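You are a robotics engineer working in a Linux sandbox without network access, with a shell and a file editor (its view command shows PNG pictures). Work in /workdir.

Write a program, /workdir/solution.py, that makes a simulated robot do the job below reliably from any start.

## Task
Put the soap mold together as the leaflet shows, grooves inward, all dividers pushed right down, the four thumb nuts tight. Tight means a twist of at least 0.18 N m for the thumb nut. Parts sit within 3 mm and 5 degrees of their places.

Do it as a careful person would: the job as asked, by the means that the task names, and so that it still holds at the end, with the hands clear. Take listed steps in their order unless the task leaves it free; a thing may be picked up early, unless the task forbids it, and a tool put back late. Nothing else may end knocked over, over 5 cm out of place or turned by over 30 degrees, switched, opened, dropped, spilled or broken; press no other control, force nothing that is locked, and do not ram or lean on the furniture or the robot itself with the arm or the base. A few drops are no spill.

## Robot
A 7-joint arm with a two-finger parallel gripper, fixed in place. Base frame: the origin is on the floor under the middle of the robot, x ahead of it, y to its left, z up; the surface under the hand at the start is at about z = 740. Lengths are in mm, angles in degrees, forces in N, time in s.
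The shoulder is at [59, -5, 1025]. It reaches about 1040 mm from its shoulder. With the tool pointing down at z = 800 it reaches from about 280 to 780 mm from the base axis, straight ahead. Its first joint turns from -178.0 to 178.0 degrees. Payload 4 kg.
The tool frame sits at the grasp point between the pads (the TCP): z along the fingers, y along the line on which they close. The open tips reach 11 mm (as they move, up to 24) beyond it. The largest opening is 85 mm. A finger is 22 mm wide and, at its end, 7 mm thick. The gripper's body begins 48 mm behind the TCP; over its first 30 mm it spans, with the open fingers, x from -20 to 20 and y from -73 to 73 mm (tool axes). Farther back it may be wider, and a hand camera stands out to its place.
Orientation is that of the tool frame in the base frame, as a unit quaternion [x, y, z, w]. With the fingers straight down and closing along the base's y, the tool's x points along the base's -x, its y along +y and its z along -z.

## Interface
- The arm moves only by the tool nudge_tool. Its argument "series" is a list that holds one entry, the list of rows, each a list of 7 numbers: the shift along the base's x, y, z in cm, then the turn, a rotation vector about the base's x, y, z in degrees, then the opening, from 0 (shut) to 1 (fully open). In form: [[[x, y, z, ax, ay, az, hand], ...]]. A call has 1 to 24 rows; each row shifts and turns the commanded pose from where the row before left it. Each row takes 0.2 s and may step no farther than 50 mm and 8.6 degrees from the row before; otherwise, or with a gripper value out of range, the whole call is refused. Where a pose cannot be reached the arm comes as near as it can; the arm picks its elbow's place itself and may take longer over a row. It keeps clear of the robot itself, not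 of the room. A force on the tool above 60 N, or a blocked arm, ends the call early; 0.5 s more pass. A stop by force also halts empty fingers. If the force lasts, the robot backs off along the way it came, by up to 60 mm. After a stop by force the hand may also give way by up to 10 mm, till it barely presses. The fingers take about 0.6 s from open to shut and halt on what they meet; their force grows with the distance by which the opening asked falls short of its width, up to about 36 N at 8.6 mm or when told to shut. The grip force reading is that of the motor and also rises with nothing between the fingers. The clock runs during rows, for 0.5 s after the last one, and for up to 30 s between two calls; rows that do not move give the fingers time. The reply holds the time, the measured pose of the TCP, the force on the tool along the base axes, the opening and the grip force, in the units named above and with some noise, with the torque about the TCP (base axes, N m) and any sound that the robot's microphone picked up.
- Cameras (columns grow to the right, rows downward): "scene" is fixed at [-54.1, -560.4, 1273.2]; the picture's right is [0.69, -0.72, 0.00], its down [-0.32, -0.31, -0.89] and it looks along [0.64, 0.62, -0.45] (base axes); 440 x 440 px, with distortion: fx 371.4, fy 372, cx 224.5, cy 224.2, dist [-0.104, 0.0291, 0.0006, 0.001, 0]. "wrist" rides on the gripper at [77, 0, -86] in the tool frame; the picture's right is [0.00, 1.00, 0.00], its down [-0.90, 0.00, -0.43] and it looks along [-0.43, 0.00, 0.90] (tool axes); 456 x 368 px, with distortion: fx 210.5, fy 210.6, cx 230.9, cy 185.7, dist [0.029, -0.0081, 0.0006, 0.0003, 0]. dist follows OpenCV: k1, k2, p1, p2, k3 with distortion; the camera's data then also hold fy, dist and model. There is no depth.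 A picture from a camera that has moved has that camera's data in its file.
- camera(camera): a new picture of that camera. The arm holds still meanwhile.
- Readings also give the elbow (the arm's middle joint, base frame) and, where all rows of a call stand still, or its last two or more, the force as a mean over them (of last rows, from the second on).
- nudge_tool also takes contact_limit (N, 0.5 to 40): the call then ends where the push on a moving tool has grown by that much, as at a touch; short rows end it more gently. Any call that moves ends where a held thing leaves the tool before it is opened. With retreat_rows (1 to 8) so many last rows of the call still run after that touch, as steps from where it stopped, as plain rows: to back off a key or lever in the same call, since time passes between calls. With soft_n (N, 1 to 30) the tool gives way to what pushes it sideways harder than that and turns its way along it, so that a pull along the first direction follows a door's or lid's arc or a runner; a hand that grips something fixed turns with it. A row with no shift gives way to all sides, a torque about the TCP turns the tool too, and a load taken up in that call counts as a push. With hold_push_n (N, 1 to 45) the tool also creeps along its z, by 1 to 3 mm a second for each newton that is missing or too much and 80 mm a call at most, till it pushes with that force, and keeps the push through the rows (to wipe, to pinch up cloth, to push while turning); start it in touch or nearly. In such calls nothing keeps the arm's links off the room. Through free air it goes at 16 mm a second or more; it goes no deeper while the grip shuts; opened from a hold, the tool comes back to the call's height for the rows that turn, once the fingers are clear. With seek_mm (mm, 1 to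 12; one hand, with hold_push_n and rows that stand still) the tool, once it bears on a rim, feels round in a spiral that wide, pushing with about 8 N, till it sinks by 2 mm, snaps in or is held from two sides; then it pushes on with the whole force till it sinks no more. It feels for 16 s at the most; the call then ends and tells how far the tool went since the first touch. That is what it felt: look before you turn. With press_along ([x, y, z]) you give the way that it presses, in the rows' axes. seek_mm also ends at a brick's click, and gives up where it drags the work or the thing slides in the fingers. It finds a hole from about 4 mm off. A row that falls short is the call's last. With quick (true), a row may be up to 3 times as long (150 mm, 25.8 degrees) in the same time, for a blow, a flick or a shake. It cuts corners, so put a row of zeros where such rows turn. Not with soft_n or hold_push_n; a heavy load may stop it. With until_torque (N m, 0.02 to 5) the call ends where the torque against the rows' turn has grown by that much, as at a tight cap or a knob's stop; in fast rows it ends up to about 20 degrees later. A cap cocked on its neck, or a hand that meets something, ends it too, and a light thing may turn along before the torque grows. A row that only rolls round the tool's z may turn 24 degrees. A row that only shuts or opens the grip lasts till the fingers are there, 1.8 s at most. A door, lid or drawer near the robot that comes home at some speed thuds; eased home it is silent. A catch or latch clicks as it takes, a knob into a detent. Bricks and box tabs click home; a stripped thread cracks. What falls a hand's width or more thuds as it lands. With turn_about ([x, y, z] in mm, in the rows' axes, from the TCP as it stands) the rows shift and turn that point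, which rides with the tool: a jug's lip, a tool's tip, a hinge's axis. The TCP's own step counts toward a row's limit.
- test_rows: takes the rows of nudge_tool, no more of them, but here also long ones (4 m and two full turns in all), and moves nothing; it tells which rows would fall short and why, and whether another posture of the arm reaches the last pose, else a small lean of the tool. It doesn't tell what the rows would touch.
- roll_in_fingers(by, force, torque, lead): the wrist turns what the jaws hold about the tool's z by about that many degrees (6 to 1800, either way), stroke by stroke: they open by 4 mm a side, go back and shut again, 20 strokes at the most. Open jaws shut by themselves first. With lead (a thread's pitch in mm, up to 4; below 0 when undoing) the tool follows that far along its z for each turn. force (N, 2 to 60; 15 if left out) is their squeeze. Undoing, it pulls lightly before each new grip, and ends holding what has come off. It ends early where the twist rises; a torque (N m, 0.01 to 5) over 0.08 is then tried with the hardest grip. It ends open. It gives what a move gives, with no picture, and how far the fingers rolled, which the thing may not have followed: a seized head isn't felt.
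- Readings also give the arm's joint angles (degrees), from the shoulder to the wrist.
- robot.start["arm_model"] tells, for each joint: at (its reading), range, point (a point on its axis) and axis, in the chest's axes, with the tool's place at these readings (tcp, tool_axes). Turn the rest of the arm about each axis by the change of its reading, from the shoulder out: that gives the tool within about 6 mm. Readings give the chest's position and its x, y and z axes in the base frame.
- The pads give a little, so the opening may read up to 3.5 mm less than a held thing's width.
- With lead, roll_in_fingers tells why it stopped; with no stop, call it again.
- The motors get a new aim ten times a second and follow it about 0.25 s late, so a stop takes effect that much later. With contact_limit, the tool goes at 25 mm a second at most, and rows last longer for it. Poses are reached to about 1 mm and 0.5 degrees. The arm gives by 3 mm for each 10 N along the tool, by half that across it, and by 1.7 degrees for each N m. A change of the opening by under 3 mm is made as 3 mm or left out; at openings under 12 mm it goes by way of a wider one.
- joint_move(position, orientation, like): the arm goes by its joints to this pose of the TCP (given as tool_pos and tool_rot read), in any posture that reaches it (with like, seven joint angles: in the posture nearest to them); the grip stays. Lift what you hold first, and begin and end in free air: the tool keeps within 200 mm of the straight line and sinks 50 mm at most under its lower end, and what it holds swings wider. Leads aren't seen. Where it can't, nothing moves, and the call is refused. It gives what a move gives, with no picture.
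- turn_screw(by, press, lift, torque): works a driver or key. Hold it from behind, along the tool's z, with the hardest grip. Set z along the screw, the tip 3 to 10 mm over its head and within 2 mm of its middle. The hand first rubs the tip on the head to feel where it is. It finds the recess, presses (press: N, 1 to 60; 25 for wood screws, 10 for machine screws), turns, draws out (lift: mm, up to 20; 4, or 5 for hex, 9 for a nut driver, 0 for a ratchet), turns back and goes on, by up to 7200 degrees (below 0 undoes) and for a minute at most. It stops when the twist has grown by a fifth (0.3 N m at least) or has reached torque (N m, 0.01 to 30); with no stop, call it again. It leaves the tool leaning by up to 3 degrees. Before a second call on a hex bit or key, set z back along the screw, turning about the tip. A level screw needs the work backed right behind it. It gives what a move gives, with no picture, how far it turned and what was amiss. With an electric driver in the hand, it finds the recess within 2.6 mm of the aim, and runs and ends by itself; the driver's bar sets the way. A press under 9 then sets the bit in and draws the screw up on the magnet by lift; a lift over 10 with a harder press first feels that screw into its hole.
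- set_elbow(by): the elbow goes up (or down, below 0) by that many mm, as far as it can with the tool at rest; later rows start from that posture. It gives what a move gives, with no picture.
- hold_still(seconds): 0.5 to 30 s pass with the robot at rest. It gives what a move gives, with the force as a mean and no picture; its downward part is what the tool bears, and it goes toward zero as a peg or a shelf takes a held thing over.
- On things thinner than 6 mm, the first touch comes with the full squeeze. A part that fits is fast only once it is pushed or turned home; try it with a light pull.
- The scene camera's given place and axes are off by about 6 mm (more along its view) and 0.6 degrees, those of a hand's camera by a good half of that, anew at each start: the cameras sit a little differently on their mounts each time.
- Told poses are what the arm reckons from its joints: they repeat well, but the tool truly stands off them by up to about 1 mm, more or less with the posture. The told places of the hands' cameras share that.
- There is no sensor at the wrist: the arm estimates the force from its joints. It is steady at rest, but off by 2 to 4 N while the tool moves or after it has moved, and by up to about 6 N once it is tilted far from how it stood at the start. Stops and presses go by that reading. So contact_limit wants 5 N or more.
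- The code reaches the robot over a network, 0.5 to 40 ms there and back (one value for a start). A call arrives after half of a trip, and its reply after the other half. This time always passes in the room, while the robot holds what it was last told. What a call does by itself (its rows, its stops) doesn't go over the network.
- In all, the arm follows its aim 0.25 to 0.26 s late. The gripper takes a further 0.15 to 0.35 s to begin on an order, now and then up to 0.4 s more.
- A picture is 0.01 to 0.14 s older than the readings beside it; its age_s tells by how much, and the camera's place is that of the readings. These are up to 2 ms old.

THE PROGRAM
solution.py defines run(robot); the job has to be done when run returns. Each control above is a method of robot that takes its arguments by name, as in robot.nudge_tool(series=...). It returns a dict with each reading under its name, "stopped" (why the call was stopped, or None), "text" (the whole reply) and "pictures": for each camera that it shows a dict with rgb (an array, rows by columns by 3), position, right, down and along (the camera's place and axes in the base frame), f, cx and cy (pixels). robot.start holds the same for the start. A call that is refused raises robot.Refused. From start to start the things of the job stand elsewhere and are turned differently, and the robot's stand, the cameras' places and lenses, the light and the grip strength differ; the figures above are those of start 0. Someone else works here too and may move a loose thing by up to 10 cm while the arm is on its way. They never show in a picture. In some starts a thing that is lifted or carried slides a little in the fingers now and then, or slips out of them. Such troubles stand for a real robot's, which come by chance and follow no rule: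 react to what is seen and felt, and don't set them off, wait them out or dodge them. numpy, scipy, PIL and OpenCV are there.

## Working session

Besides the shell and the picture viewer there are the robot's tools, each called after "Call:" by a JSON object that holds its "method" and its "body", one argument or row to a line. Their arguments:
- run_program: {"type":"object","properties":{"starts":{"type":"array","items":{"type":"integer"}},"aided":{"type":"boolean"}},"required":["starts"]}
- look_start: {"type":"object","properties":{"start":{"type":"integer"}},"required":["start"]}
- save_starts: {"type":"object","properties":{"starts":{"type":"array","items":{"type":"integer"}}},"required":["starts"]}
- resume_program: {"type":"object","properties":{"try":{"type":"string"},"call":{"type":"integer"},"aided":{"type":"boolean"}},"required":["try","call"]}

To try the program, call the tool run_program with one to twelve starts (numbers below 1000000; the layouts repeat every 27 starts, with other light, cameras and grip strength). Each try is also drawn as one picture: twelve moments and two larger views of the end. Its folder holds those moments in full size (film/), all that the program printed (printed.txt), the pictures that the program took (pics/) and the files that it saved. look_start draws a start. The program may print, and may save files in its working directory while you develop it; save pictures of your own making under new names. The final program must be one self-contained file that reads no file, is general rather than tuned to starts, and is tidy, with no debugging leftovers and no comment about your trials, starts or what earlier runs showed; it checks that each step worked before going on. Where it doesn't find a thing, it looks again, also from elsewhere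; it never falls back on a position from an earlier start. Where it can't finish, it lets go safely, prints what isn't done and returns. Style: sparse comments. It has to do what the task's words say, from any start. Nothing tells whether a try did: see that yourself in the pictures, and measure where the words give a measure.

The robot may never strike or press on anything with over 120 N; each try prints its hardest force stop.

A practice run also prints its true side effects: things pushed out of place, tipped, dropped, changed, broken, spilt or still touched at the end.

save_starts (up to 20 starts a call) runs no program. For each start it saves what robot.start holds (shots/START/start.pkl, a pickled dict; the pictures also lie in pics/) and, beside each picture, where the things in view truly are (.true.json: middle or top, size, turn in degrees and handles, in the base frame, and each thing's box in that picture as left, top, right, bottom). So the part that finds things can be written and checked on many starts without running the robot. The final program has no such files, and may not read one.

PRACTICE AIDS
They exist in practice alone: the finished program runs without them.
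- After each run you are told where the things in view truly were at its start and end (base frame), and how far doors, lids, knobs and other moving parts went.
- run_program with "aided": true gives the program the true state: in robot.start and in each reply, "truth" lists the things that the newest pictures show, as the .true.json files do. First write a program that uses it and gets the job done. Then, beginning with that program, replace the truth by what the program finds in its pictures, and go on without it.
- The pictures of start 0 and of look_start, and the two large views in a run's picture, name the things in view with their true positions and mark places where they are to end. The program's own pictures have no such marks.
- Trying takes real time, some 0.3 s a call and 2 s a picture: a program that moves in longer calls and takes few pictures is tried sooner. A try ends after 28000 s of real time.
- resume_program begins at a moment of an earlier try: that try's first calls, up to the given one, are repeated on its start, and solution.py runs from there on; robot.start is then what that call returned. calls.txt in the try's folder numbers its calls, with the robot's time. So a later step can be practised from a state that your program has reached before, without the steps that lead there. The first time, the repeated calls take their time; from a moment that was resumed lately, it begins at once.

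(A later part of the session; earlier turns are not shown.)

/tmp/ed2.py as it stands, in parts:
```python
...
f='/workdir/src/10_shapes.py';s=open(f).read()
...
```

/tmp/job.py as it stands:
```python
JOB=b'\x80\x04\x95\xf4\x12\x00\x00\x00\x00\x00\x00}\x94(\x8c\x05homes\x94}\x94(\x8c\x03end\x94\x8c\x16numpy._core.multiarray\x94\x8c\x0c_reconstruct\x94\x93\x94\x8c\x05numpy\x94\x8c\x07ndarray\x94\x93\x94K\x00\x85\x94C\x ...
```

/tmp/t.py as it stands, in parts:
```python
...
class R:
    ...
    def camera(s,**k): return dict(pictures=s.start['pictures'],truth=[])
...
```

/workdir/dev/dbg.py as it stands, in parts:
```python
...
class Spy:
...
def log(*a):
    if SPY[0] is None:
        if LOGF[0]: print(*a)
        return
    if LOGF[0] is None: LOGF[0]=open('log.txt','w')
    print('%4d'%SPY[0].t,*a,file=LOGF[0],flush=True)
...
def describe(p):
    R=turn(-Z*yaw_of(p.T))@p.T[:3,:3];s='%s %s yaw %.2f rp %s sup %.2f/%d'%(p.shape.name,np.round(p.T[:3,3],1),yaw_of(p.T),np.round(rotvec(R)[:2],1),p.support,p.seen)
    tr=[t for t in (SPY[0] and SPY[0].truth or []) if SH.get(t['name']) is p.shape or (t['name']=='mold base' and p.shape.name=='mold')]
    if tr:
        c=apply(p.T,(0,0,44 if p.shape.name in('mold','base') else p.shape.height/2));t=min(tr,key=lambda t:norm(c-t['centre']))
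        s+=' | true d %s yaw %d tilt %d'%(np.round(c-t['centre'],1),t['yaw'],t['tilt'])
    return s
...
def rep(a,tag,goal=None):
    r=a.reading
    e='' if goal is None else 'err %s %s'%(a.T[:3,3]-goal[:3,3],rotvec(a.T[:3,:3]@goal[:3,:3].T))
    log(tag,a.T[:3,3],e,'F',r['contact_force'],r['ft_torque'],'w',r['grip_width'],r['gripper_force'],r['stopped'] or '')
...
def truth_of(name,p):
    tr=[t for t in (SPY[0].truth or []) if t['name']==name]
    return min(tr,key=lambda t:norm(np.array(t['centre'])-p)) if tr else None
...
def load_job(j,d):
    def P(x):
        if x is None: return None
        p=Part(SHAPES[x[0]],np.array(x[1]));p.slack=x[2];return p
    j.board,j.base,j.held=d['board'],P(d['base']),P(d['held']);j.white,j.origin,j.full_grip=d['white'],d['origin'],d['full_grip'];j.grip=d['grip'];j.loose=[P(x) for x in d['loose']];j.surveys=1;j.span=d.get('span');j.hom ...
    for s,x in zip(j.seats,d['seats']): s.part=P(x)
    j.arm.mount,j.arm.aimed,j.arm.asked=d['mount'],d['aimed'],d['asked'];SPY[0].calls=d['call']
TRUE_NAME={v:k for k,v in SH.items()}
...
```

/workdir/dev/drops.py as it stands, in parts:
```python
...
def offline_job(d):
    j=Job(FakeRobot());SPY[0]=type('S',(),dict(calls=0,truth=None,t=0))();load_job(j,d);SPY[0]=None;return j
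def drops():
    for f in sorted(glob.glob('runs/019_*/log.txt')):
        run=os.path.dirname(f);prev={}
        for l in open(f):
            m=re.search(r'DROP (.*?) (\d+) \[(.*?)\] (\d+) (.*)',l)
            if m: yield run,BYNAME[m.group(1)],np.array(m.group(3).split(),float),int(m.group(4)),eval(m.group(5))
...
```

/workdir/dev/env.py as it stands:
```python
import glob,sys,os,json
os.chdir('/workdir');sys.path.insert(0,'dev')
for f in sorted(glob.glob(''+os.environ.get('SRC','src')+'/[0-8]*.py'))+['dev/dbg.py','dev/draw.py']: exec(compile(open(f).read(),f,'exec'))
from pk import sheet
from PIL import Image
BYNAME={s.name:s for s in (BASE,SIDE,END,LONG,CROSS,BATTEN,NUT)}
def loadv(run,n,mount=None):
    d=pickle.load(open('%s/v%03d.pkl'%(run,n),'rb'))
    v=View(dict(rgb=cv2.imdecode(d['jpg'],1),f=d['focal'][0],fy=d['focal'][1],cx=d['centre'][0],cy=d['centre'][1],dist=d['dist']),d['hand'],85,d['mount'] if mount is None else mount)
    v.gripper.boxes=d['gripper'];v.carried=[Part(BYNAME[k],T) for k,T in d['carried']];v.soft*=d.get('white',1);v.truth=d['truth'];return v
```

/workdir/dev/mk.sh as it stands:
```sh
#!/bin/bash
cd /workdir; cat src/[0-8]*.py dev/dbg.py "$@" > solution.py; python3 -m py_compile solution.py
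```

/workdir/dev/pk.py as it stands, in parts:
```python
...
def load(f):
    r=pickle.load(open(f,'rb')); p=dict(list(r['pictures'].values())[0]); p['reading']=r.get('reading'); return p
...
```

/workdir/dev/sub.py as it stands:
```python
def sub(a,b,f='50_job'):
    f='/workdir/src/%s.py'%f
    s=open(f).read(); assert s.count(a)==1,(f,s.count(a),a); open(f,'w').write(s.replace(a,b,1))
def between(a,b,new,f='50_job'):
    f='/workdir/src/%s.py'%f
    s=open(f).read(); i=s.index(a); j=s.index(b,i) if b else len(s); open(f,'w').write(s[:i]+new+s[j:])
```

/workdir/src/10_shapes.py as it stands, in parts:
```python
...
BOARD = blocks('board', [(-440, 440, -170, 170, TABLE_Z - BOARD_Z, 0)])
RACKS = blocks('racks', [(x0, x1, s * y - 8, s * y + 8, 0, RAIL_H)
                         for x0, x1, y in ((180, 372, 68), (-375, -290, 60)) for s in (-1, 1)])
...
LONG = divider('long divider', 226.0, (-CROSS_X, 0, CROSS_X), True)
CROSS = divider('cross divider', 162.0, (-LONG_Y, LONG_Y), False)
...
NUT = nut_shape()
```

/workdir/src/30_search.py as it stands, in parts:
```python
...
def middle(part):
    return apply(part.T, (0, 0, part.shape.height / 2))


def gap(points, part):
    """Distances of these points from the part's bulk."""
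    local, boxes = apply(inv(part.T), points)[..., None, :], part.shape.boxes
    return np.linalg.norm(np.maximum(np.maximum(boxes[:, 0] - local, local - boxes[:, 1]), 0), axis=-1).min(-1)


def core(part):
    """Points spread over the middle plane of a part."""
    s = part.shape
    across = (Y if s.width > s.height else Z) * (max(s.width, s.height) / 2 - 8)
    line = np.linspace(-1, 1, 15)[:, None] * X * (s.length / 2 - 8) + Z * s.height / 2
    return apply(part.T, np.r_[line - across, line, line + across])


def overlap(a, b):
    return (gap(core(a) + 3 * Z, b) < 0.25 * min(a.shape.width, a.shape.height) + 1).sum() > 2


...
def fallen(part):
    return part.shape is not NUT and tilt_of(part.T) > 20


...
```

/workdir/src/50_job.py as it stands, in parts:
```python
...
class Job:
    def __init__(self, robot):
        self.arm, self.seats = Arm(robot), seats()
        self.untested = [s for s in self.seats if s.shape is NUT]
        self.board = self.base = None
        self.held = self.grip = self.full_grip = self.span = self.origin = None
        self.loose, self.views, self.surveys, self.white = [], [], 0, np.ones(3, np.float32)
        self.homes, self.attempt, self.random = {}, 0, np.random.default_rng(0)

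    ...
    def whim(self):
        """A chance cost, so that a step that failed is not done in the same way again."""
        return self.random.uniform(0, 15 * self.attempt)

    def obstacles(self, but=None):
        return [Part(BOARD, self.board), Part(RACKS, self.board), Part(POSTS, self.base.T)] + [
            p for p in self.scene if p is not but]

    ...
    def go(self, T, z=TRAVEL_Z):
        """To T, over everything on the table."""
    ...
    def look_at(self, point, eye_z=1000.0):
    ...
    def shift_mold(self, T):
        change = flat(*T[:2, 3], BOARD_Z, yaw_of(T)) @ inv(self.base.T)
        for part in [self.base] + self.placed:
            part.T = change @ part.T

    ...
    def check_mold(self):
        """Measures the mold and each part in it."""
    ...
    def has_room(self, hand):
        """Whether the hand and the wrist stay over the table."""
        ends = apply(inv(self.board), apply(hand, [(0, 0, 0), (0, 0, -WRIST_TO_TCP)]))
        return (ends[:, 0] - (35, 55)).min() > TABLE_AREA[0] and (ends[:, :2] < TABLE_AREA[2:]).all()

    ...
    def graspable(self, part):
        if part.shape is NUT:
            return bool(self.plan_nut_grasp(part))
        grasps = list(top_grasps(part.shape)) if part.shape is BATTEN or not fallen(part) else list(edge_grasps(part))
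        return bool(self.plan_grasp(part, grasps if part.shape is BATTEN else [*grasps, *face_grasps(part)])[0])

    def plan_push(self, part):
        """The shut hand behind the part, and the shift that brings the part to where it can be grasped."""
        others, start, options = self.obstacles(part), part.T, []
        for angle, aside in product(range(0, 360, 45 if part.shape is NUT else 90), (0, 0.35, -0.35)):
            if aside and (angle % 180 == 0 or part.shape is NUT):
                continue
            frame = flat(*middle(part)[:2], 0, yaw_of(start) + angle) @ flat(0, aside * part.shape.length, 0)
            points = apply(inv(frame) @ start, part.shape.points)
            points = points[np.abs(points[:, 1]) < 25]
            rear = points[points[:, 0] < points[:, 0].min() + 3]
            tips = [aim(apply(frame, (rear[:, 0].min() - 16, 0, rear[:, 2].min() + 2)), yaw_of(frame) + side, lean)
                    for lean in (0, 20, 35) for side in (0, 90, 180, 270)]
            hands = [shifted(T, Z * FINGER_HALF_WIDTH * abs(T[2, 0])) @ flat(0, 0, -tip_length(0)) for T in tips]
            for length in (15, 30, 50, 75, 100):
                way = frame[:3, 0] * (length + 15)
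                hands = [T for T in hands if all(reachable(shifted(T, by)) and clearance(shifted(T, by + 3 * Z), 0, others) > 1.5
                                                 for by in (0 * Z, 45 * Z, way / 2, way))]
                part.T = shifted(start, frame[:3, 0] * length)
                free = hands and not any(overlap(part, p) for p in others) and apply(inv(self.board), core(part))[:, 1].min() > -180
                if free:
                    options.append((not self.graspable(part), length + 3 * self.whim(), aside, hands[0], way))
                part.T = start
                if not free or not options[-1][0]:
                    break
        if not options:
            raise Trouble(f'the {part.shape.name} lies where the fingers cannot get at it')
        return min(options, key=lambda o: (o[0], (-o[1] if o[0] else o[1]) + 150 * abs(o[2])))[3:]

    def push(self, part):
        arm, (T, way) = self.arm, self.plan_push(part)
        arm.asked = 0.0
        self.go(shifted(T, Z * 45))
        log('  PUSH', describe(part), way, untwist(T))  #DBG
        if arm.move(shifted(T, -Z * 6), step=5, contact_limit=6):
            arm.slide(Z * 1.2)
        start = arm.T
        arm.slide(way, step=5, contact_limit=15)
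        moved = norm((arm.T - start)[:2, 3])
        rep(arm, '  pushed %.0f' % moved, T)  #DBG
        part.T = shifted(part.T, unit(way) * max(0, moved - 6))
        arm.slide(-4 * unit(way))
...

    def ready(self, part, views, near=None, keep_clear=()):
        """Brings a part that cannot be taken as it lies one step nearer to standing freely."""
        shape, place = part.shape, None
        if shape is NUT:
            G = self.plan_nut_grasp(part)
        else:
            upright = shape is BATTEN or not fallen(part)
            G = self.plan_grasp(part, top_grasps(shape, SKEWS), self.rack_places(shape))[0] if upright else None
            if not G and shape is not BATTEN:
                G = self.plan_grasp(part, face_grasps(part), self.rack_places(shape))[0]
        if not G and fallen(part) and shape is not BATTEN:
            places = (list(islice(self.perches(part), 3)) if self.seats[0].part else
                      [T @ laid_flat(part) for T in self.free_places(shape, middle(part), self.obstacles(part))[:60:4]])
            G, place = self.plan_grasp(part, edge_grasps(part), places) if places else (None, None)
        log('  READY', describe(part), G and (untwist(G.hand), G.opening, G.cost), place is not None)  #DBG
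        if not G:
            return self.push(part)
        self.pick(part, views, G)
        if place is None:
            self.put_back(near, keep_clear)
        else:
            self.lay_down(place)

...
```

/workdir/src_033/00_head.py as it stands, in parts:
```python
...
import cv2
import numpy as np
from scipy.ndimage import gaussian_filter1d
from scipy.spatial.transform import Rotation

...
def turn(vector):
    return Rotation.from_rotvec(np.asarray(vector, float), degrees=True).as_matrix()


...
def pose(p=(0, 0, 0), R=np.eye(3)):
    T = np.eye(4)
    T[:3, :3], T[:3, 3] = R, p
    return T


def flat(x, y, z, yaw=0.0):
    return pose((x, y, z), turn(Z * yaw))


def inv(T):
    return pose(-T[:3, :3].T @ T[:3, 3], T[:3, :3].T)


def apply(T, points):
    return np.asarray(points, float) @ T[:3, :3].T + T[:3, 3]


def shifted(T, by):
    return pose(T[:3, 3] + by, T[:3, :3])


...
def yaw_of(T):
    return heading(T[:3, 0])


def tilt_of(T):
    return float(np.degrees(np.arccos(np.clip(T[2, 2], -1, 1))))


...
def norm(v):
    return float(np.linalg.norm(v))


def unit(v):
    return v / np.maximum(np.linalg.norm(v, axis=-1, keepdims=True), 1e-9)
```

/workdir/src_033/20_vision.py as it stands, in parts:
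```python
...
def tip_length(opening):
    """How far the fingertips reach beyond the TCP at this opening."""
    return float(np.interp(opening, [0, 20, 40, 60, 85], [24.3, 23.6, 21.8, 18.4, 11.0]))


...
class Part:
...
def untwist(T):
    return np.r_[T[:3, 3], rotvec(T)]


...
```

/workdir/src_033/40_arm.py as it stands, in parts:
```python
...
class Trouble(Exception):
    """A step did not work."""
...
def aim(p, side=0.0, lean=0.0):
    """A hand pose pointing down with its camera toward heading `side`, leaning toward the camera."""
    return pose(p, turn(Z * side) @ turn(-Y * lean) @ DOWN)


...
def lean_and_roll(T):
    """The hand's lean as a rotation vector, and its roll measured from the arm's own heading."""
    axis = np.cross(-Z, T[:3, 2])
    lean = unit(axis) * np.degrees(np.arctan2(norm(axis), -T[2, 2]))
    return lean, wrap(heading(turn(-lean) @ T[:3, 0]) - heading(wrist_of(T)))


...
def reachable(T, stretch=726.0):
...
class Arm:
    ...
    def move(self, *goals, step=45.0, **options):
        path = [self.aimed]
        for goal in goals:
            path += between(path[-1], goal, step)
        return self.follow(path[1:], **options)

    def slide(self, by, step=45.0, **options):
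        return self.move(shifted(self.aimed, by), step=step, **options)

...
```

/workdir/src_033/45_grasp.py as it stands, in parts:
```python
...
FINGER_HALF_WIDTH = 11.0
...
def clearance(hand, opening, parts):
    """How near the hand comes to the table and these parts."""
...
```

Call:
{"method": "run_program", "body": {
  "starts": [502,512,513,516],
  "aided": true
}}

```text
start 502: the program crashed; ended at 87 s after 42 calls; force stops 0; side effects: mould long2 is still touched; picture: runs/035_start502/film.png
truly, at the start (base frame, mm): mold base middle [700.0, 96.0, 793.0], turned -90.0 degrees; grooved side middle [665.0, 296.0, 771.0], turned 180.0 degrees; mold end middle [665.0, 406.0, 771.0], turned 180.0 degrees; long divider middle [665.0, -104.0, 771.0], turned 0.0 degrees; clamp batten middle [703.0, 528.0, 754.0], turned 111.0 degrees; grooved side middle [665.0, 351.0, 771.0], turned 0.0 degrees; mold end middle [665.0, 451.0, 771.0], turned 0.0 degrees; long divider middle [665.0, -142.0, 771.0], turned 0.0 degrees; clamp batten middle [721.0, -381.0, 752.0], turned -14.0 degrees; cross divider middle [665.0, -180.0, 771.0], turned 0.0 degrees; cross divider middle [665.0, -218.0, 771.0], turned 0.0 degrees; cross divider middle [665.0, -256.0, 771.0], turned 0.0 degrees; thumb nut middle [570.0, 250.0, 756.0], turned -170.0 degrees; thumb nut middle [567.0, 167.0, 756.0], turned -168.0 degrees; thumb nut middle [553.0, 49.0, 756.0], turned -8.0 degrees; thumb nut middle [485.0, -24.0, 750.0], turned -123.0 degrees
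truly, at the end (base frame, mm): mold base middle [700.0, 96.0, 793.0], turned -90.0 degrees; grooved side middle [665.0, 296.0, 771.0], turned 180.0 degrees; mold end middle [665.0, 406.0, 771.0], turned 180.0 degrees; long divider middle [665.0, -104.0, 771.0], turned 0.0 degrees; clamp batten middle [703.0, 528.0, 754.0], turned 111.0 degrees; grooved side middle [665.0, 351.0, 771.0], turned 0.0 degrees; mold end middle [665.0, 451.0, 771.0], turned 0.0 degrees; long divider middle [533.0, 376.0, 854.0], turned 89.0 degrees; clamp batten middle [721.0, -381.0, 752.0], turned -14.0 degrees; cross divider middle [665.0, -180.0, 771.0], turned 0.0 degrees; cross divider middle [665.0, -218.0, 771.0], turned 0.0 degrees; cross divider middle [665.0, -256.0, 771.0], turned 0.0 degrees; thumb nut middle [570.0, 250.0, 756.0], turned -170.0 degrees; thumb nut middle [567.0, 167.0, 756.0], turned -168.0 degrees; thumb nut middle [553.0, 49.0, 756.0], turned -8.0 degrees; thumb nut middle [485.0, -24.0, 750.0], turned -123.0 degrees
Traceback (most recent call last):
  File "solution.py", line 2181, in run
    job.go(shifted(place,Z*40)@inv(job.grip));arm.slide(-Z*38,step=5,contact_limit=7)
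    ~~~~~~^^^^^^^^^^^^^^^^^^^^^^^^^^^^^^^^^^^
  File "solution.py", line 1136, in go
    raise Trouble('the arm was stopped on its way')
<run_path>.Trouble: the arm was stopped on its way

start 512: the program ran to its end; ended at 167 s after 93 calls; force stops 0; side effects: none; picture: runs/035_start512/film.png
truly, at the start (base frame, mm): mold base middle [661.0, 111.0, 793.0], turned -91.0 degrees; grooved side middle [628.0, 311.0, 771.0], turned 179.0 degrees; mold end middle [629.0, 421.0, 771.0], turned 179.0 degrees; long divider middle [624.0, -89.0, 771.0], turned -1.0 degrees; clamp batten middle [627.0, 573.0, 750.0], turned 79.0 degrees; grooved side middle [628.0, 366.0, 771.0], turned -1.0 degrees; mold end middle [629.0, 466.0, 771.0], turned -1.0 degrees; long divider middle [624.0, -127.0, 771.0], turned -1.0 degrees; clamp batten middle [567.0, -363.0, 745.0], turned -81.0 degrees; cross divider middle [623.0, -165.0, 771.0], turned -1.0 degrees; cross divider middle [623.0, -203.0, 771.0], turned -1.0 degrees; cross divider middle [623.0, -241.0, 771.0], turned -1.0 degrees; thumb nut middle [506.0, 239.0, 756.0], turned -88.0 degrees; thumb nut middle [507.0, 116.0, 756.0], turned -78.0 degrees; thumb nut middle [441.0, 77.0, 747.0], turned -63.0 degrees; thumb nut middle [483.0, -7.0, 756.0], turned -13.0 degrees
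truly, at the end (base frame, mm): mold base middle [661.0, 111.0, 793.0], turned -91.0 degrees; grooved side middle [628.0, 311.0, 771.0], turned 179.0 degrees; mold end middle [629.0, 421.0, 771.0], turned 179.0 degrees; long divider middle [624.0, -89.0, 771.0], turned -1.0 degrees; clamp batten middle [627.0, 573.0, 750.0], turned 80.0 degrees; grooved side middle [628.0, 345.0, 759.0], turned -1.0 degrees; mold end middle [630.0, 466.0, 771.0], turned 0.0 degrees; long divider middle [466.0, 401.0, 751.0], turned 59.0 degrees; clamp batten middle [567.0, -363.0, 745.0], turned -81.0 degrees; cross divider middle [623.0, -165.0, 771.0], turned -1.0 degrees; cross divider middle [623.0, -203.0, 771.0], turned -1.0 degrees; cross divider middle [623.0, -241.0, 771.0], turned -1.0 degrees; thumb nut middle [506.0, 239.0, 756.0], turned -88.0 degrees; thumb nut middle [507.0, 116.0, 756.0], turned -78.0 degrees; thumb nut middle [441.0, 77.0, 747.0], turned -63.0 degrees; thumb nut middle [483.0, -7.0, 756.0], turned -13.0 degrees
long divider [503. 413. 785.] 87.0 89
0 0 0 (0, 30) -> [ 0.  4. -1.] 0.0 F [ 0.2 -0.4  4.1] [-0.7 -0.5  1.1] True None
0 0 3 (0, -30) -> [  0. -22.  -5.] 1.0 F [-1.  -0.4  5.8] [-0.2 -0.3  1.3] True None
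0 30 1 (0, 30) -> [ 0.  5. -2.] 0.0 F [-0.9  1.9  1.9] [-1.9  0.5  0.5] True None
0 30 1 (-20, 0) -> [-18.  -2.   1.] -9.0 F [-0.3  2.2  4. ] [-1.3  1.1 -0.2] True None
0 30 1 (20, 0) -> [-19.   3. -27.] -20.0 F [-1.8  1.7  2.5] [-2.3  1.1 -0.1] True None
40 0 1 (0, -30) -> [0. 0. 0.] 0.0 F [0.6 1.3 4.2] [-1.8  2.6  5.5] True None
40 30 1 (0, 30) -> [0. 0. 0.] 0.0 F [-2.   2.2  4. ] [-2.  -0.9  5.2] True None

start 513: the program crashed; ended at 84 s after 42 calls; force stops 0; side effects: mould cross1 is still touched; picture: runs/035_start513/film.png
truly, at the start (base frame, mm): mold base middle [652.0, 142.0, 793.0], turned -89.0 degrees; grooved side middle [614.0, 342.0, 771.0], turned -179.0 degrees; mold end middle [613.0, 452.0, 771.0], turned -179.0 degrees; long divider middle [619.0, -58.0, 771.0], turned 1.0 degrees; grooved side middle [614.0, 397.0, 771.0], turned 1.0 degrees; mold end middle [612.0, 497.0, 771.0], turned 1.0 degrees; long divider middle [620.0, -96.0, 771.0], turned 1.0 degrees; clamp batten middle [556.0, -312.0, 752.0], turned 110.0 degrees; cross divider middle [620.0, -134.0, 771.0], turned 1.0 degrees; cross divider middle [621.0, -172.0, 771.0], turned 1.0 degrees; cross divider middle [621.0, -210.0, 771.0], turned 1.0 degrees; thumb nut middle [503.0, 223.0, 756.0], turned -165.0 degrees; thumb nut middle [517.0, 144.0, 756.0], turned -14.0 degrees; thumb nut middle [475.0, 88.0, 756.0], turned 73.0 degrees; thumb nut middle [493.0, 35.0, 756.0], turned -89.0 degrees; stock room door lever middle [547.0, -558.0, 1021.0], turned to -0.0 degrees (shut 0.0, open 40.0)
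truly, at the end (base frame, mm): mold base middle [652.0, 142.0, 793.0], turned -89.0 degrees; grooved side middle [614.0, 342.0, 771.0], turned -179.0 degrees; mold end middle [613.0, 452.0, 771.0], turned -179.0 degrees; long divider middle [619.0, -58.0, 771.0], turned 1.0 degrees; grooved side middle [614.0, 397.0, 771.0], turned 1.0 degrees; mold end middle [612.0, 497.0, 771.0], turned 1.0 degrees; long divider middle [620.0, -96.0, 771.0], turned 1.0 degrees; clamp batten middle [556.0, -312.0, 752.0], turned 110.0 degrees; cross divider middle [455.0, 400.0, 970.0], turned 91.0 degrees; cross divider middle [621.0, -172.0, 771.0], turned 1.0 degrees; cross divider middle [621.0, -210.0, 771.0], turned 1.0 degrees; thumb nut middle [503.0, 223.0, 756.0], turned -165.0 degrees; thumb nut middle [517.0, 144.0, 756.0], turned -14.0 degrees; thumb nut middle [475.0, 88.0, 756.0], turned 73.0 degrees; thumb nut middle [493.0, 35.0, 756.0], turned -89.0 degrees; mold board middle [617.0, 142.0, 751.0], turned -89.0 degrees
truly, parts that move: stock room door lever turns from 0 (shut) to 40 (open) degrees: -0 at the start, -0 to -0 on the way, -0 at the end
Traceback (most recent call last):
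  File "solution.py", line 846, in call
    self.reading = control(**arguments)
                   ~~~~~~~^^^^^^^^^^^^^
  File "solution.py", line 2117, in g
    r=f(**kw);s.calls+=1;s.t=r.get('time_s',s.t)
Refused: it found no way there; nothing moved

The above exception was the direct cause of the following exception:

Traceback (most recent call last):
  File "solution.py", line 2181, in run
    job.go(shifted(place,Z*40)@inv(job.grip));arm.slide(-Z*38,step=5,contact_limit=7)
    ~~~~~~^^^^^^^^^^^^^^^^^^^^^^^^^^^^^^^^^^^
  File "solution.py", line 1128, in go
    arm.unfold(raised(T, z + 60))
    ~~~~~~~~~~^^^^^^^^^^^^^^^^^^^
  File "solution.py", line 899, in unfold
    self.call(self.robot.joint_move, position=[float(v) for v in T[:3, 3]], like=elbow_up(T),
    ~~~~~~~~~^^^^^^^^^^^^^^^^^^^^^^^^^^^^^^^^^^^^^^^^^^^^^^^^^^^^^^^^^^^^^^^^^^^^^^^^^^^^^^^^
  File "solution.py", line 848, in call
    raise Trouble(f'a move was refused ({refusal})') from refusal
<run_path>.Trouble: a move was refused (it found no way there; nothing moved)

start 516: the program crashed; ended at 85 s after 41 calls; force stops 0; side effects: mould cross2 is still touched; picture: runs/035_start516/film.png
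truly, at the start (base frame, mm): mold base middle [655.0, 132.0, 793.0], turned -92.0 degrees; grooved side middle [626.0, 333.0, 771.0], turned 178.0 degrees; mold end middle [629.0, 443.0, 771.0], turned 178.0 degrees; long divider middle [614.0, -67.0, 771.0], turned -2.0 degrees; clamp batten middle [611.0, 621.0, 745.0], turned -90.0 degrees; grooved side middle [627.0, 388.0, 771.0], turned -2.0 degrees; mold end middle [630.0, 488.0, 771.0], turned -2.0 degrees; long divider middle [613.0, -105.0, 771.0], turned -2.0 degrees; clamp batten middle [607.0, -279.0, 754.0], turned -92.0 degrees; cross divider middle [611.0, -143.0, 771.0], turned -2.0 degrees; cross divider middle [610.0, -181.0, 771.0], turned -2.0 degrees; cross divider middle [609.0, -219.0, 771.0], turned -2.0 degrees; thumb nut middle [528.0, 254.0, 756.0], turned -175.0 degrees; thumb nut middle [463.0, 205.0, 756.0], turned 62.0 degrees; thumb nut middle [474.0, 147.0, 756.0], turned -97.0 degrees; thumb nut middle [492.0, 32.0, 756.0], turned -92.0 degrees
truly, at the end (base frame, mm): mold base middle [655.0, 132.0, 793.0], turned -92.0 degrees; grooved side middle [626.0, 333.0, 771.0], turned 178.0 degrees; mold end middle [629.0, 443.0, 771.0], turned 178.0 degrees; long divider middle [614.0, -67.0, 771.0], turned -2.0 degrees; clamp batten middle [611.0, 621.0, 745.0], turned -90.0 degrees; grooved side middle [627.0, 388.0, 771.0], turned -2.0 degrees; mold end middle [630.0, 488.0, 771.0], turned -2.0 degrees; long divider middle [613.0, -105.0, 771.0], turned -2.0 degrees; clamp batten middle [607.0, -279.0, 754.0], turned -92.0 degrees; cross divider middle [611.0, -143.0, 771.0], turned -2.0 degrees; cross divider middle [463.0, 395.0, 974.0], turned 88.0 degrees; cross divider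 middle [609.0, -219.0, 771.0], turned -2.0 degrees; thumb nut middle [528.0, 254.0, 756.0], turned -175.0 degrees; thumb nut middle [463.0, 205.0, 756.0], turned 62.0 degrees; thumb nut middle [474.0, 147.0, 756.0], turned -97.0 degrees; thumb nut middle [492.0, 32.0, 756.0], turned -92.0 degrees
Traceback (most recent call last):
  File "solution.py", line 846, in call
    self.reading = control(**arguments)
                   ~~~~~~~^^^^^^^^^^^^^
  File "solution.py", line 2117, in g
    r=f(**kw);s.calls+=1;s.t=r.get('time_s',s.t)
Refused: it found no way there; nothing moved

The above exception was the direct cause of the following exception:

Traceback (most recent call last):
  File "solution.py", line 2181, in run
    job.go(shifted(place,Z*40)@inv(job.grip));arm.slide(-Z*38,step=5,contact_limit=7)
    ~~~~~~^^^^^^^^^^^^^^^^^^^^^^^^^^^^^^^^^^^
  File "solution.py", line 1128, in go
    arm.unfold(raised(T, z + 60))
    ~~~~~~~~~~^^^^^^^^^^^^^^^^^^^
  File "solution.py", line 899, in unfold
    self.call(self.robot.joint_move, position=[float(v) for v in T[:3, 3]], like=elbow_up(T),
    ~~~~~~~~~^^^^^^^^^^^^^^^^^^^^^^^^^^^^^^^^^^^^^^^^^^^^^^^^^^^^^^^^^^^^^^^^^^^^^^^^^^^^^^^^
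  File "solution.py", line 848, in call
    raise Trouble(f'a move was refused ({refusal})') from refusal
<run_path>.Trouble: a move was refused (it found no way there; nothing moved)
```

```bash
cd /workdir && cat dev/mkr.sh dev/e17.py; grep -E "=== seat 4" runs/034_start513/log.txt | head -4; ls runs/034_start513/job_4*; grep -E "^ 4(1[0-9]|4[0-9]) " runs/034_start513/log.txt | grep view
```

```text
#!/bin/bash
# mkr.sh job.pkl extra.py
cd /workdir; python3 -c "import sys;print('\nJOB='+repr(open(sys.argv[1],'rb').read()))" $1 > /tmp/job.py; dev/mk.sh /tmp/job.py $2

def run(robot):
    robot=Spy(robot); robot.start=dict(robot.start,pictures=robot.camera(camera="wrist")["pictures"]); job=Job(robot); load_job(job,pickle.loads(JOB)); arm=job.arm
    robot.camera(camera='scene'); log(arm.reading['joint angles'],arm.reading['elbow'])
    arm.aimed=arm.T
    try:
        arm.slide(Z*60,step=15); job.free_hand(); job.check_mold(); job.fill(job.seats[6])
    except Exception: log(traceback.format_exc())
 384 === seat 4 long divider call 259 [33.2, 24.8, 10.7, 113.5, 3.4, 17.8, -16.3]
 403 === seat 4 long divider call 270 [8.1, 57.8, -14.8, 38.2, 12.9, 85.3, 74.2]
 478 === seat 4 long divider call 302 [24.3, 39.0, 6.0, 89.3, 1.3, 27.4, -11.7]
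 511 === seat 4 long divider call 312 [25.1, 39.2, 7.2, 89.1, 0.1, 27.3, -10.7]
runs/034_start513/job_4_259.pkl
runs/034_start513/job_4_270.pkl
runs/034_start513/job_4_302.pkl
runs/034_start513/job_4_312.pkl
runs/034_start513/job_4_420.pkl
runs/034_start513/job_4_507.pkl
runs/034_start513/job_4_562.pkl
runs/034_start513/job_4_572.pkl
 410       view 63 call 276
 412       view 64 call 278
 413       view 65 call 280
 415       view 66 call 282
 416       view 67 call 284
 447       view 68 call 286
 449       view 69 call 288
```

```bash
cd /workdir && cat > dev/e18.py <<'EOF'

def run(robot):
    robot=Spy(robot); robot.start=dict(robot.start,pictures=robot.camera(camera="wrist")["pictures"]); job=Job(robot); load_job(job,pickle.loads(JOB)); arm=job.arm
    arm.aimed=arm.T;job.held=None;shape=LONG;c=np.array([776,145,751.])
    def where():
        job.look_at(c);t=truth_of(TRUE_NAME[shape],c);return np.array(t['centre']),t['yaw'],t['tilt']
    c,yaw,tilt=where();print(shape.name,c,yaw,tilt)
    for opening,lean,press,way in ((0,10,0,(0,30)),(0,10,3,(0,-30)),(0,10,6,(0,30)),(0,30,2,(0,-30)),(0,30,2,(-12,0)),(0,30,2,(12,0)),(50,10,2,(0,30)),(50,10,5,(0,-30))):
        arm.asked=opening
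        T=aim(c+Z*(shape.width/2),0,lean);T=shifted(T,Z*FINGER_HALF_WIDTH*abs(T[2,0]))@flat(0,0,-tip_length(opening))
        job.go(shifted(T,Z*20));s=arm.move(shifted(T,-Z*8),step=4,contact_limit=6);arm.slide(-Z*press);F=arm.force
        s2=arm.slide((*way,0),step=5);F2=arm.force;arm.slide(Z*40)
        c2,yaw2,tilt=where();print(opening,lean,press,way,'->',c2-c,yaw2-yaw,'F',F,F2,bool(s),s2);c,yaw=c2,yaw2
EOF
dev/mkr.sh runs/034_start513/job_4_302.pkl dev/e18.py
```

```text
(no output)
```

Call:
{"method": "resume_program", "body": {
  "try": "034_start513",
  "call": 284,
  "aided": true
}}

```text
start 513: the program ran to its end; ended at 494 s after 59 calls; force stops 0; side effects: none; picture: runs/036_start513/film.png
truly, at the start (base frame, mm): mold base middle [652.0, 142.0, 793.0], turned -89.0 degrees; grooved side middle [614.0, 342.0, 771.0], turned -179.0 degrees; mold end middle [613.0, 452.0, 771.0], turned -179.0 degrees; long divider middle [619.0, -58.0, 771.0], turned 1.0 degrees; grooved side middle [614.0, 397.0, 771.0], turned 1.0 degrees; mold end middle [612.0, 497.0, 771.0], turned 1.0 degrees; long divider middle [620.0, -96.0, 771.0], turned 1.0 degrees; clamp batten middle [556.0, -312.0, 752.0], turned 110.0 degrees; cross divider middle [620.0, -134.0, 771.0], turned 1.0 degrees; cross divider middle [621.0, -172.0, 771.0], turned 1.0 degrees; cross divider middle [621.0, -210.0, 771.0], turned 1.0 degrees; thumb nut middle [503.0, 223.0, 756.0], turned -165.0 degrees; thumb nut middle [517.0, 144.0, 756.0], turned -14.0 degrees; thumb nut middle [475.0, 88.0, 756.0], turned 73.0 degrees; thumb nut middle [493.0, 35.0, 756.0], turned -89.0 degrees; stock room door lever middle [547.0, -558.0, 1021.0], turned to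 -0.0 degrees (shut 0.0, open 40.0)
truly, at the end (base frame, mm): mold base middle [612.0, 141.0, 793.0], turned -89.0 degrees; grooved side middle [519.0, 138.0, 789.0], turned -89.0 degrees; mold end middle [608.0, 255.0, 789.0], turned -179.0 degrees; long divider middle [753.0, 135.0, 751.0], turned 87.0 degrees; clamp batten middle [678.0, 588.0, 753.0], turned -77.0 degrees; grooved side middle [703.0, 143.0, 789.0], turned 91.0 degrees; mold end middle [613.0, 25.0, 789.0], turned 1.0 degrees; long divider middle [620.0, -96.0, 771.0], turned 1.0 degrees; clamp batten middle [556.0, -312.0, 752.0], turned 110.0 degrees; cross divider middle [620.0, -134.0, 771.0], turned 1.0 degrees; cross divider middle [621.0, -172.0, 771.0], turned 1.0 degrees; cross divider middle [621.0, -210.0, 771.0], turned 1.0 degrees; thumb nut middle [474.0, 330.0, 756.0], turned -163.0 degrees; thumb nut middle [490.0, -150.0, 756.0], turned -14.0 degrees; thumb nut middle [475.0, 88.0, 756.0], turned 73.0 degrees; thumb nut middle [493.0, -221.0, 756.0], turned -78.0 degrees
truly, parts that move: stock room door lever turns from 0 (shut) to 40 (open) degrees: -0 at the start, -0 to -0 on the way, -0 at the end
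long divider [753. 145. 751.] 91.0 90
0 10 0 (0, 30) -> [0. 0. 0.] 0.0 F [0.2 0.5 1.9] [-0.1  0.   2.1] True None
0 10 3 (0, -30) -> [0. 0. 0.] 0.0 F [-0.3  0.6  4.4] [0.3 3.  4.7] True None
0 10 6 (0, 30) -> [0. 0. 0.] 0.0 F [-2.7 -1.7  8.4] [ 0.2 -4.3  7.6] True None
0 30 2 (0, -30) -> [0. 0. 0.] 0.0 F [ 3.7 -0.7  4.3] [4.9 2.9 3. ] True None
0 30 2 (-12, 0) -> [0. 0. 0.] 0.0 F [ 4.6 -2.1  3.2] [ 8.  -1.2  6.8] True None
0 30 2 (12, 0) -> [0. 0. 0.] 0.0 F [ 0.3 -0.6  1.7] [0.9 0.  1.5] True None
50 10 2 (0, 30) -> [ 0. -9.  0.] -4.0 F [ 0.8 -0.8  3.5] [ 1.9 -2.5  2.9] True None
50 10 5 (0, -30) -> [ 0. -1.  0.] 0.0 F [-3.5 -0.7  8.1] [-0.3  2.5  6.1] True None
```

```bash
cd /workdir && awk '$1>=1761 && $1<=1790' runs/034_start508/log.txt | grep -v cand | cut -c1-190; cat > /tmp/t3.py <<'EOF'
exec(open('/workdir/dev/drops.py').read())
for n in (236,240,246,254):
    v=loadv('runs/034_start508',n);print(n,[(t['name'][:6],t['centre'],t['tilt'],t['foot_top_z']) for t in v.truth if t['name'] in('mold base','grooved side','cross divider')])
EOF
python3 /tmp/t3.py
```

```text
1761   PUSH cross divider [577.6 -79.1 766.6] yaw 12.56 rp [-84.9  -1.1] sup 0.82/222 | true d [-0.3 -0.3  0.6] yaw 13 tilt 85 [-43.92  -9.78   0.  ] [ 653.86  -39.2   794.78 -167.16  -18.39
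1767   pushed 45 [610.3 -49.3 803.4] err [-43.56 -10.1    8.62] [-0.58 -0.18 -0.35] F [0.2, -4.1, 0.6] [0.64, 0.2, 0.44] w 0.0 27.5 
1773       view 243 call 868
1775       view 244 call 870
1775   track mold [600.5 104.2 749. ] yaw -90.22 rp [ 0. -0.] sup 0.38/1139 | true d [ 0.5  0.3 -3.8] yaw -90 tilt 0 moved [ 0.51 -0.65 -0.01  0.02 -0.01 -0.03]
1775   track mold [604.2 119.1 749.5] yaw -89.61 rp [ 0.1 -0.1] sup 0.32/2735 | true d [ 4.2 15.1  0.5] yaw -90 tilt 0 moved [-13.58   2.97   0.42   0.05  -0.1    0.55]
1785       view 245 call 872
1787       view 246 call 874
1787   track mold [599.7 104.8 749. ] yaw -90.19 rp [ 0. -0.] sup 0.38/1020 | true d [-0.3  0.8 -3.8] yaw -90 tilt 0 moved [-0.03 -1.47 -0.02  0.01 -0.01 -0.01]
1787   track mold [599.2 105.2 750.7] yaw -90.26 rp [ 0.1 -0. ] sup 0.42/2384 | true d [-0.9  1.2  1.7] yaw -90 tilt 0 moved [-0.39 -1.98  1.55  0.06 -0.01 -0.11]
236 [('mold b', [600.0, 104.0, 793.0], 0, [749.0, 837.0]), ('groove', [507.0, 106.0, 789.0], 0, [767.0, 812.0]), ('groove', [693.0, 104.0, 789.0], 0, [767.0, 812.0]), ('cross ', [598.0, 105.0, 789.0], 1, [767.0, 812.0]), ('cross ', [573.0, -57.0, 768.0], 85, [763.0, 773.0]), ('cross ', [566.0, -256.0, 771.0], 0, [749.0, 794.0])]
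240 [('mold b', [600.0, 104.0, 793.0], 0, [749.0, 837.0]), ('groove', [507.0, 106.0, 789.0], 0, [767.0, 812.0]), ('groove', [693.0, 104.0, 789.0], 0, [767.0, 812.0]), ('cross ', [598.0, 105.0, 789.0], 1, [767.0, 812.0]), ('cross ', [573.0, -57.0, 768.0], 85, [763.0, 773.0]), ('cross ', [566.0, -256.0, 771.0], 0, [749.0, 794.0])]
246 [('mold b', [600.0, 104.0, 793.0], 0, [749.0, 837.0]), ('groove', [507.0, 106.0, 789.0], 0, [767.0, 812.0]), ('groove', [693.0, 104.0, 789.0], 0, [767.0, 812.0]), ('cross ', [598.0, 105.0, 789.0], 1, [767.0, 812.0]), ('cross ', [573.0, -57.0, 768.0], 85, [763.0, 773.0]), ('cross ', [566.0, -256.0, 771.0], 0, [749.0, 794.0])]
254 [('mold b', [600.0, 104.0, 793.0], 0, [749.0, 837.0]), ('groove', [507.0, 106.0, 789.0], 0, [767.0, 812.0]), ('groove', [693.0, 104.0, 789.0], 0, [767.0, 812.0]), ('cross ', [598.0, 105.0, 789.0], 1, [767.0, 812.0]), ('cross ', [573.0, -57.0, 768.0], 85, [763.0, 773.0]), ('cross ', [566.0, -256.0, 771.0], 0, [749.0, 794.0])]
```

```bash
cd /workdir && cat > /tmp/t3.py <<'EOF'
exec(open('/workdir/dev/drops.py').read())
for run in ('runs/034_start508','runs/031_start35','runs/031_start39','runs/024_start33','runs/034_start514'):
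    fs=sorted(glob.glob(run+'/job_[0-9]*_*.pkl'),key=lambda f:int(f.split('_')[-1][:-4]))
    print(run,['%.0e'%abs(np.linalg.det(pickle.load(open(f,'rb'))['base'][1][:3,:3])-1) for f in fs[::2]+fs[-1:]])
EOF
python3 /tmp/t3.py
```

```text
runs/034_start508 ['4e-16', '1e-15', '4e-15', '4e-14', '1e-13', '4e-11', '6e-07', '1e-02', '1e-01']
runs/031_start35 ['0e+00', '1e-15', '1e-13', '2e-12', '3e-11', '1e-10', '4e-10', '2e-09', '7e-09', '3e-08', '1e-07', '1e-07']
runs/031_start39 ['2e-16', '4e-16', '0e+00', '2e-15', '3e-15', '3e-14', '1e-13', '4e-13', '2e-12', '7e-12', '3e-11', '1e-10', '1e-10']
runs/024_start33 ['2e-16', '2e-15', '7e-15', '6e-14', '2e-13', '9e-13', '4e-12', '1e-11', '6e-11', '2e-10', '5e-10']
runs/034_start514 ['7e-16', '4e-15', '1e-14', '3e-14', '1e-10', '1e-07', '1e-04', '1e-04']
```

```bash
cd /workdir && python3 - <<'EOF'
exec(open('dev/sub.py').read())
sub('''def inv(T):
    return pose(-T[:3, :3].T @ T[:3, 3], T[:3, :3].T)


''','','00_head')
sub('''import numpy as np
''','''import numpy as np
from numpy.linalg import inv
''','00_head')
between('    def plan_push(self','    def ready(self','''    def plan_push(self, part):
        """The shut hand behind the part, and a shift that makes the part graspable, or else freer and nearer."""
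        others, start, options = self.obstacles(part), part.T, []
        for angle, aside in product(range(0, 360, 45 if part.shape is NUT else 90), (0, 0.35, -0.35)):
            if aside and (angle % 180 == 0 or part.shape is NUT):
                continue
            frame = flat(*middle(part)[:2], 0, yaw_of(start) + angle) @ flat(0, aside * part.shape.length, 0)
            points = apply(inv(frame) @ start, part.shape.points)
            points = points[np.abs(points[:, 1]) < 25]
            rear = points[points[:, 0] < points[:, 0].min() + 3]
            tip = apply(frame, (rear[:, 0].min() - 16, 0, rear[:, 2].min() + 2))
            cost = 150 * abs(aside) + 120 * sum(norm(tip - earlier) < 12 for earlier in self.pushes)
            tips = [aim(tip, yaw_of(frame) + side, lean) for lean in (0, 20, 35) for side in (0, 90, 180, 270)]
            hands = [shifted(T, Z * FINGER_HALF_WIDTH * abs(T[2, 0])) @ flat(0, 0, -tip_length(0)) for T in tips]
            for length in (15, 30, 50, 75, 100) + ((140, 190, 250) if angle % 180 == 0 else ()):
                way = frame[:3, 0] * (length + 15)
                hands = [T for T in hands if all(reachable(shifted(T, by)) and clearance(shifted(T, by + 3 * Z), 0, others) > 1.5
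                                                 for by in (0 * Z, 45 * Z, way / 2, way)) and self.has_room(shifted(T, way))]
                moved = Part(part.shape, shifted(start, frame[:3, 0] * length))
                if not hands or any(overlap(moved, p) for p in others) or apply(inv(self.board), core(moved))[:, 1].min() < -180:
                    break
                part.T = moved.T
                done, part.T = self.graspable(part), start
                room = min(gap(core(moved), p).min() for p in others if p.shape not in (BOARD, RACKS))
                rest = 0 if done else 350 + max(0, norm(middle(moved)[:2]) - 600) - 2 * min(room, 50)
                options.append((cost + rest + 0.4 * length + self.whim(), tip, hands[0], way))
                if done:
                    break
        if not options:
            raise Trouble(f'the {part.shape.name} lies where the fingers cannot get at it')
        return min(options, key=lambda o: o[0])[1:]

    def push(self, part):
        arm, (tip, T, way) = self.arm, self.plan_push(part)
        self.pushes.append(tip)
        arm.asked = 0.0
        self.go(shifted(T, Z * 45))
        log('  PUSH', describe(part), way, untwist(T))  #DBG
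        if arm.move(shifted(T, -Z * 6), step=5, contact_limit=6):
            arm.slide(Z * 1.2)
        start, ahead = arm.T, unit(way)
        for rise in (0, 3, 3):
            arm.slide(rise * (Z - ahead))
            if not arm.slide(ahead * (min(norm(way), 155) - (arm.T - start)[:3, 3] @ ahead), step=5, contact_limit=15):
                break
        moved = norm((arm.T - start)[:2, 3])
        rep(arm, '  pushed %.0f' % moved, T)  #DBG
        part.T = shifted(part.T, ahead * max(0, moved - 6))
        arm.slide(-4 * ahead)
        arm.slide(Z * 50, step=15)
        self.check_mold()

''')
sub("self.homes, self.attempt, self.random = {}, 0, np.random.default_rng(0)","self.homes, self.pushes, self.attempt, self.random = {}, [], 0, np.random.default_rng(0)")
EOF
cat > dev/g6.py <<'EOF'
exec(open('/workdir/dev/drops.py').read())
def cases():
  for f in sorted(glob.glob('runs/%s_*/log.txt'%sys.argv[1])):
    run=os.path.dirname(f);last=None
    for l in open(f):
        m=re.search(r'=== seat (\d+) (.*?) call (\d+)',l)
        if m: job='%s/job_%s_%s.pkl'%(run,m.group(1),m.group(3))
        m=re.search(r'DROPPED \[.*?\] (.*?) \[(.*?)\] yaw (\S+) rp \[(.*?)\]',l)
        if m: yield run,job,Part(BYNAME[m.group(1)],pose(np.array(m.group(2).split(),float),turn(Z*float(m.group(3)))@turn(np.r_[np.array(m.group(4).split(),float),0])))
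for run,job,p in cases():
    j=offline_job(pickle.load(open(job,'rb')));j.held=None;j.loose.append(p);t0=time.time()
    s='%s %s tilt %.0f at %s'%(run[5:],p.shape.name[:5],tilt_of(p.T),np.round(apply(inv(j.base.T),middle(p))))
    if j.graspable(p): continue
    try:
      for k in range(6):
        tip,H,way=j.plan_push(p);j.pushes.append(tip);way=unit(way)*min(norm(way),155);p.T=shifted(p.T,way-15*unit(way));s+=' | push %s lean %.0f'%(np.round(way@j.base.T[:3,:2]),norm(lean_and_roll(H)[0]))
        if j.graspable(p): s+=' OK';break
    except Trouble as e: s+=' STUCK'
    print(s,'%.1fs'%(time.time()-t0),flush=True)
EOF
(timeout 560 python3 dev/g6.py '03[34]' > /tmp/o0 2>&1 & timeout 560 python3 dev/g6.py '02[1-4]' > /tmp/o1 2>&1; wait); cat /tmp/o0 /tmp/o1
```

```text
033_start501 side tilt 68 at [-35. 118.  22.] | push [ 7. 29.] lean 0 OK 4.5s
033_start503 end tilt 56 at [297. 154.  11.] | push [  0. -30.] lean 20 | push [-0. 30.] lean 0 | push [-30.  -0.] lean 20 | push [  0. -30.] lean 20 | push [-0. 30.] lean 0 | push [-30.  -0.] lean 20 8.5s
033_start506 cross tilt 52 at [157.  -0.  22.] | push [64. 11.] lean 35 OK 3.3s
033_start508 end tilt 51 at [296. 153.  12.] | push [ -0. -30.] lean 20 | push [ 0. 30.] lean 0 | push [-30.   0.] lean 20 | push [ -0. -30.] lean 20 | push [ 0. 30.] lean 0 | push [-30.   0.] lean 20 7.3s
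034_start508 cross tilt 86 at [168. -23.  18.] | push [-7. 29.] lean 0 | push [-29.  -7.] lean 0 STUCK 12.1s
034_start513 long  tilt 89 at [  1. 135.   2.] | push [-30.   0.] lean 0 | push [-30.   0.] lean 0 | push [-30.   0.] lean 0 | push [-30.   0.] lean 0 | push [-30.   0.] lean 0 | push [-30.   0.] lean 0 30.8s
034_start516 cross tilt 6 at [127.  -0.  43.] | push [30. -1.] lean 0 OK 3.2s
021_start1 cross tilt 0 at [-9.  3. 22.] STUCK 1.5s
021_start12 long  tilt 90 at [   9. -142.    2.] | push [-90.  -9.] lean 0 OK 3.7s
021_start3 end tilt 87 at [-176.   -6.    4.] | push [  2. 155.] lean 0 OK 1.7s
021_start4 cross tilt 92 at [179. -37.  16.] | push [ 2. 30.] lean 0 OK 2.7s
```

```bash
cd /workdir && cat > /tmp/t4.py <<'EOF'
exec(open('/workdir/dev/drops.py').read())
j=offline_job(pickle.load(open('runs/034_start513/job_4_270.pkl','rb')));j.held=None
print(j.base.T[:3,3],j.board[:3,3])
p=Part(LONG,pose((775.8,145.2,750.4),turn(Z*91.29)@turn([-89.3,0,0])));j.loose.append(p);T0=p.T
for dy in (0,-100,-150,-200,-250,100,200,250):
    p.T=shifted(T0,(0,dy,0));print(dy,j.graspable(p),middle(p))
p.T=T0;B=j.base.T
for dx in (20,40,60):
    j.shift_mold(B@flat(0,-dx,0));print('mold',dx,j.graspable(p))
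j.shift_mold(B)
for o in j.obstacles(p): 
    print(o.shape.name,[overlap(Part(LONG,shifted(T0,(0,dy,0))),o) for dy in (-15,-100,-250)],end=';')
j=offline_job(pickle.load(open(sorted(glob.glob('runs/034_start508/job_7_*.pkl'))[1],'rb')));j.held=None;j.loose=[q for q in j.loose if not fallen(q)]
p=Part(CROSS,pose((580.9,-93.5,766.3),turn(Z*12.89)@turn([-86.8,-0.8,0])));j.loose.append(p);T0=p.T;B=j.base.T
print()
for d in (-75,-50,-30,-15,15,30,50):
    p.T=T0@flat(d,0,0);print(d,j.graspable(p),[o.shape.name for o in j.obstacles(p) if overlap(p,o)])
p.T=T0
for dx in (20,40,60):
    j.shift_mold(B@flat(-dx,0,0));print('mold',dx,j.graspable(p))
EOF
python3 /tmp/t4.py
```

```text
[618.53 141.7  748.85] [617.08 141.79 749.  ]
0 False [753.31 144.69 750.67]
-100 True [753.31  44.69 750.67]
-150 True [753.31  -5.31 750.67]
-200 True [753.31 -55.31 750.67]
-250 True [ 753.31 -105.31  750.67]
100 False [753.31 244.69 750.67]
200 False [753.31 344.69 750.67]
250 False [753.31 394.69 750.67]
mold 20 False
mold 40 True
mold 60 True
board [np.False_, np.False_, np.False_];racks [np.False_, np.False_, np.False_];studs [np.False_, np.False_, np.False_];base [np.False_, np.False_, np.False_];side [np.False_, np.False_, np.False_];side [np.False_, np.False_, np.False_];end [np.False_, np.False_, np.False_];end [np.False_, np.False_, np.False_];long divider [np.False_, np.False_, np.False_];cross divider [np.False_, np.False_, np.False_];cross divider [np.False_, np.False_, np.False_];cross divider [np.False_, np.False_, np.False_];batten [np.False_, np.False_, np.False_];batten [np.False_, np.False_, np.False_];nut [np.False_, np.False_, np.False_];nut [np.False_, np.False_, np.False_];nut [np.False_, np.False_, np.False_];nut [np.False_, np.False_, np.False_];
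-75 True []
-50 True []
-30 True []
-15 False []
15 False []
30 False []
50 False ['side']
mold 20 True
mold 40 True
mold 60 True
```

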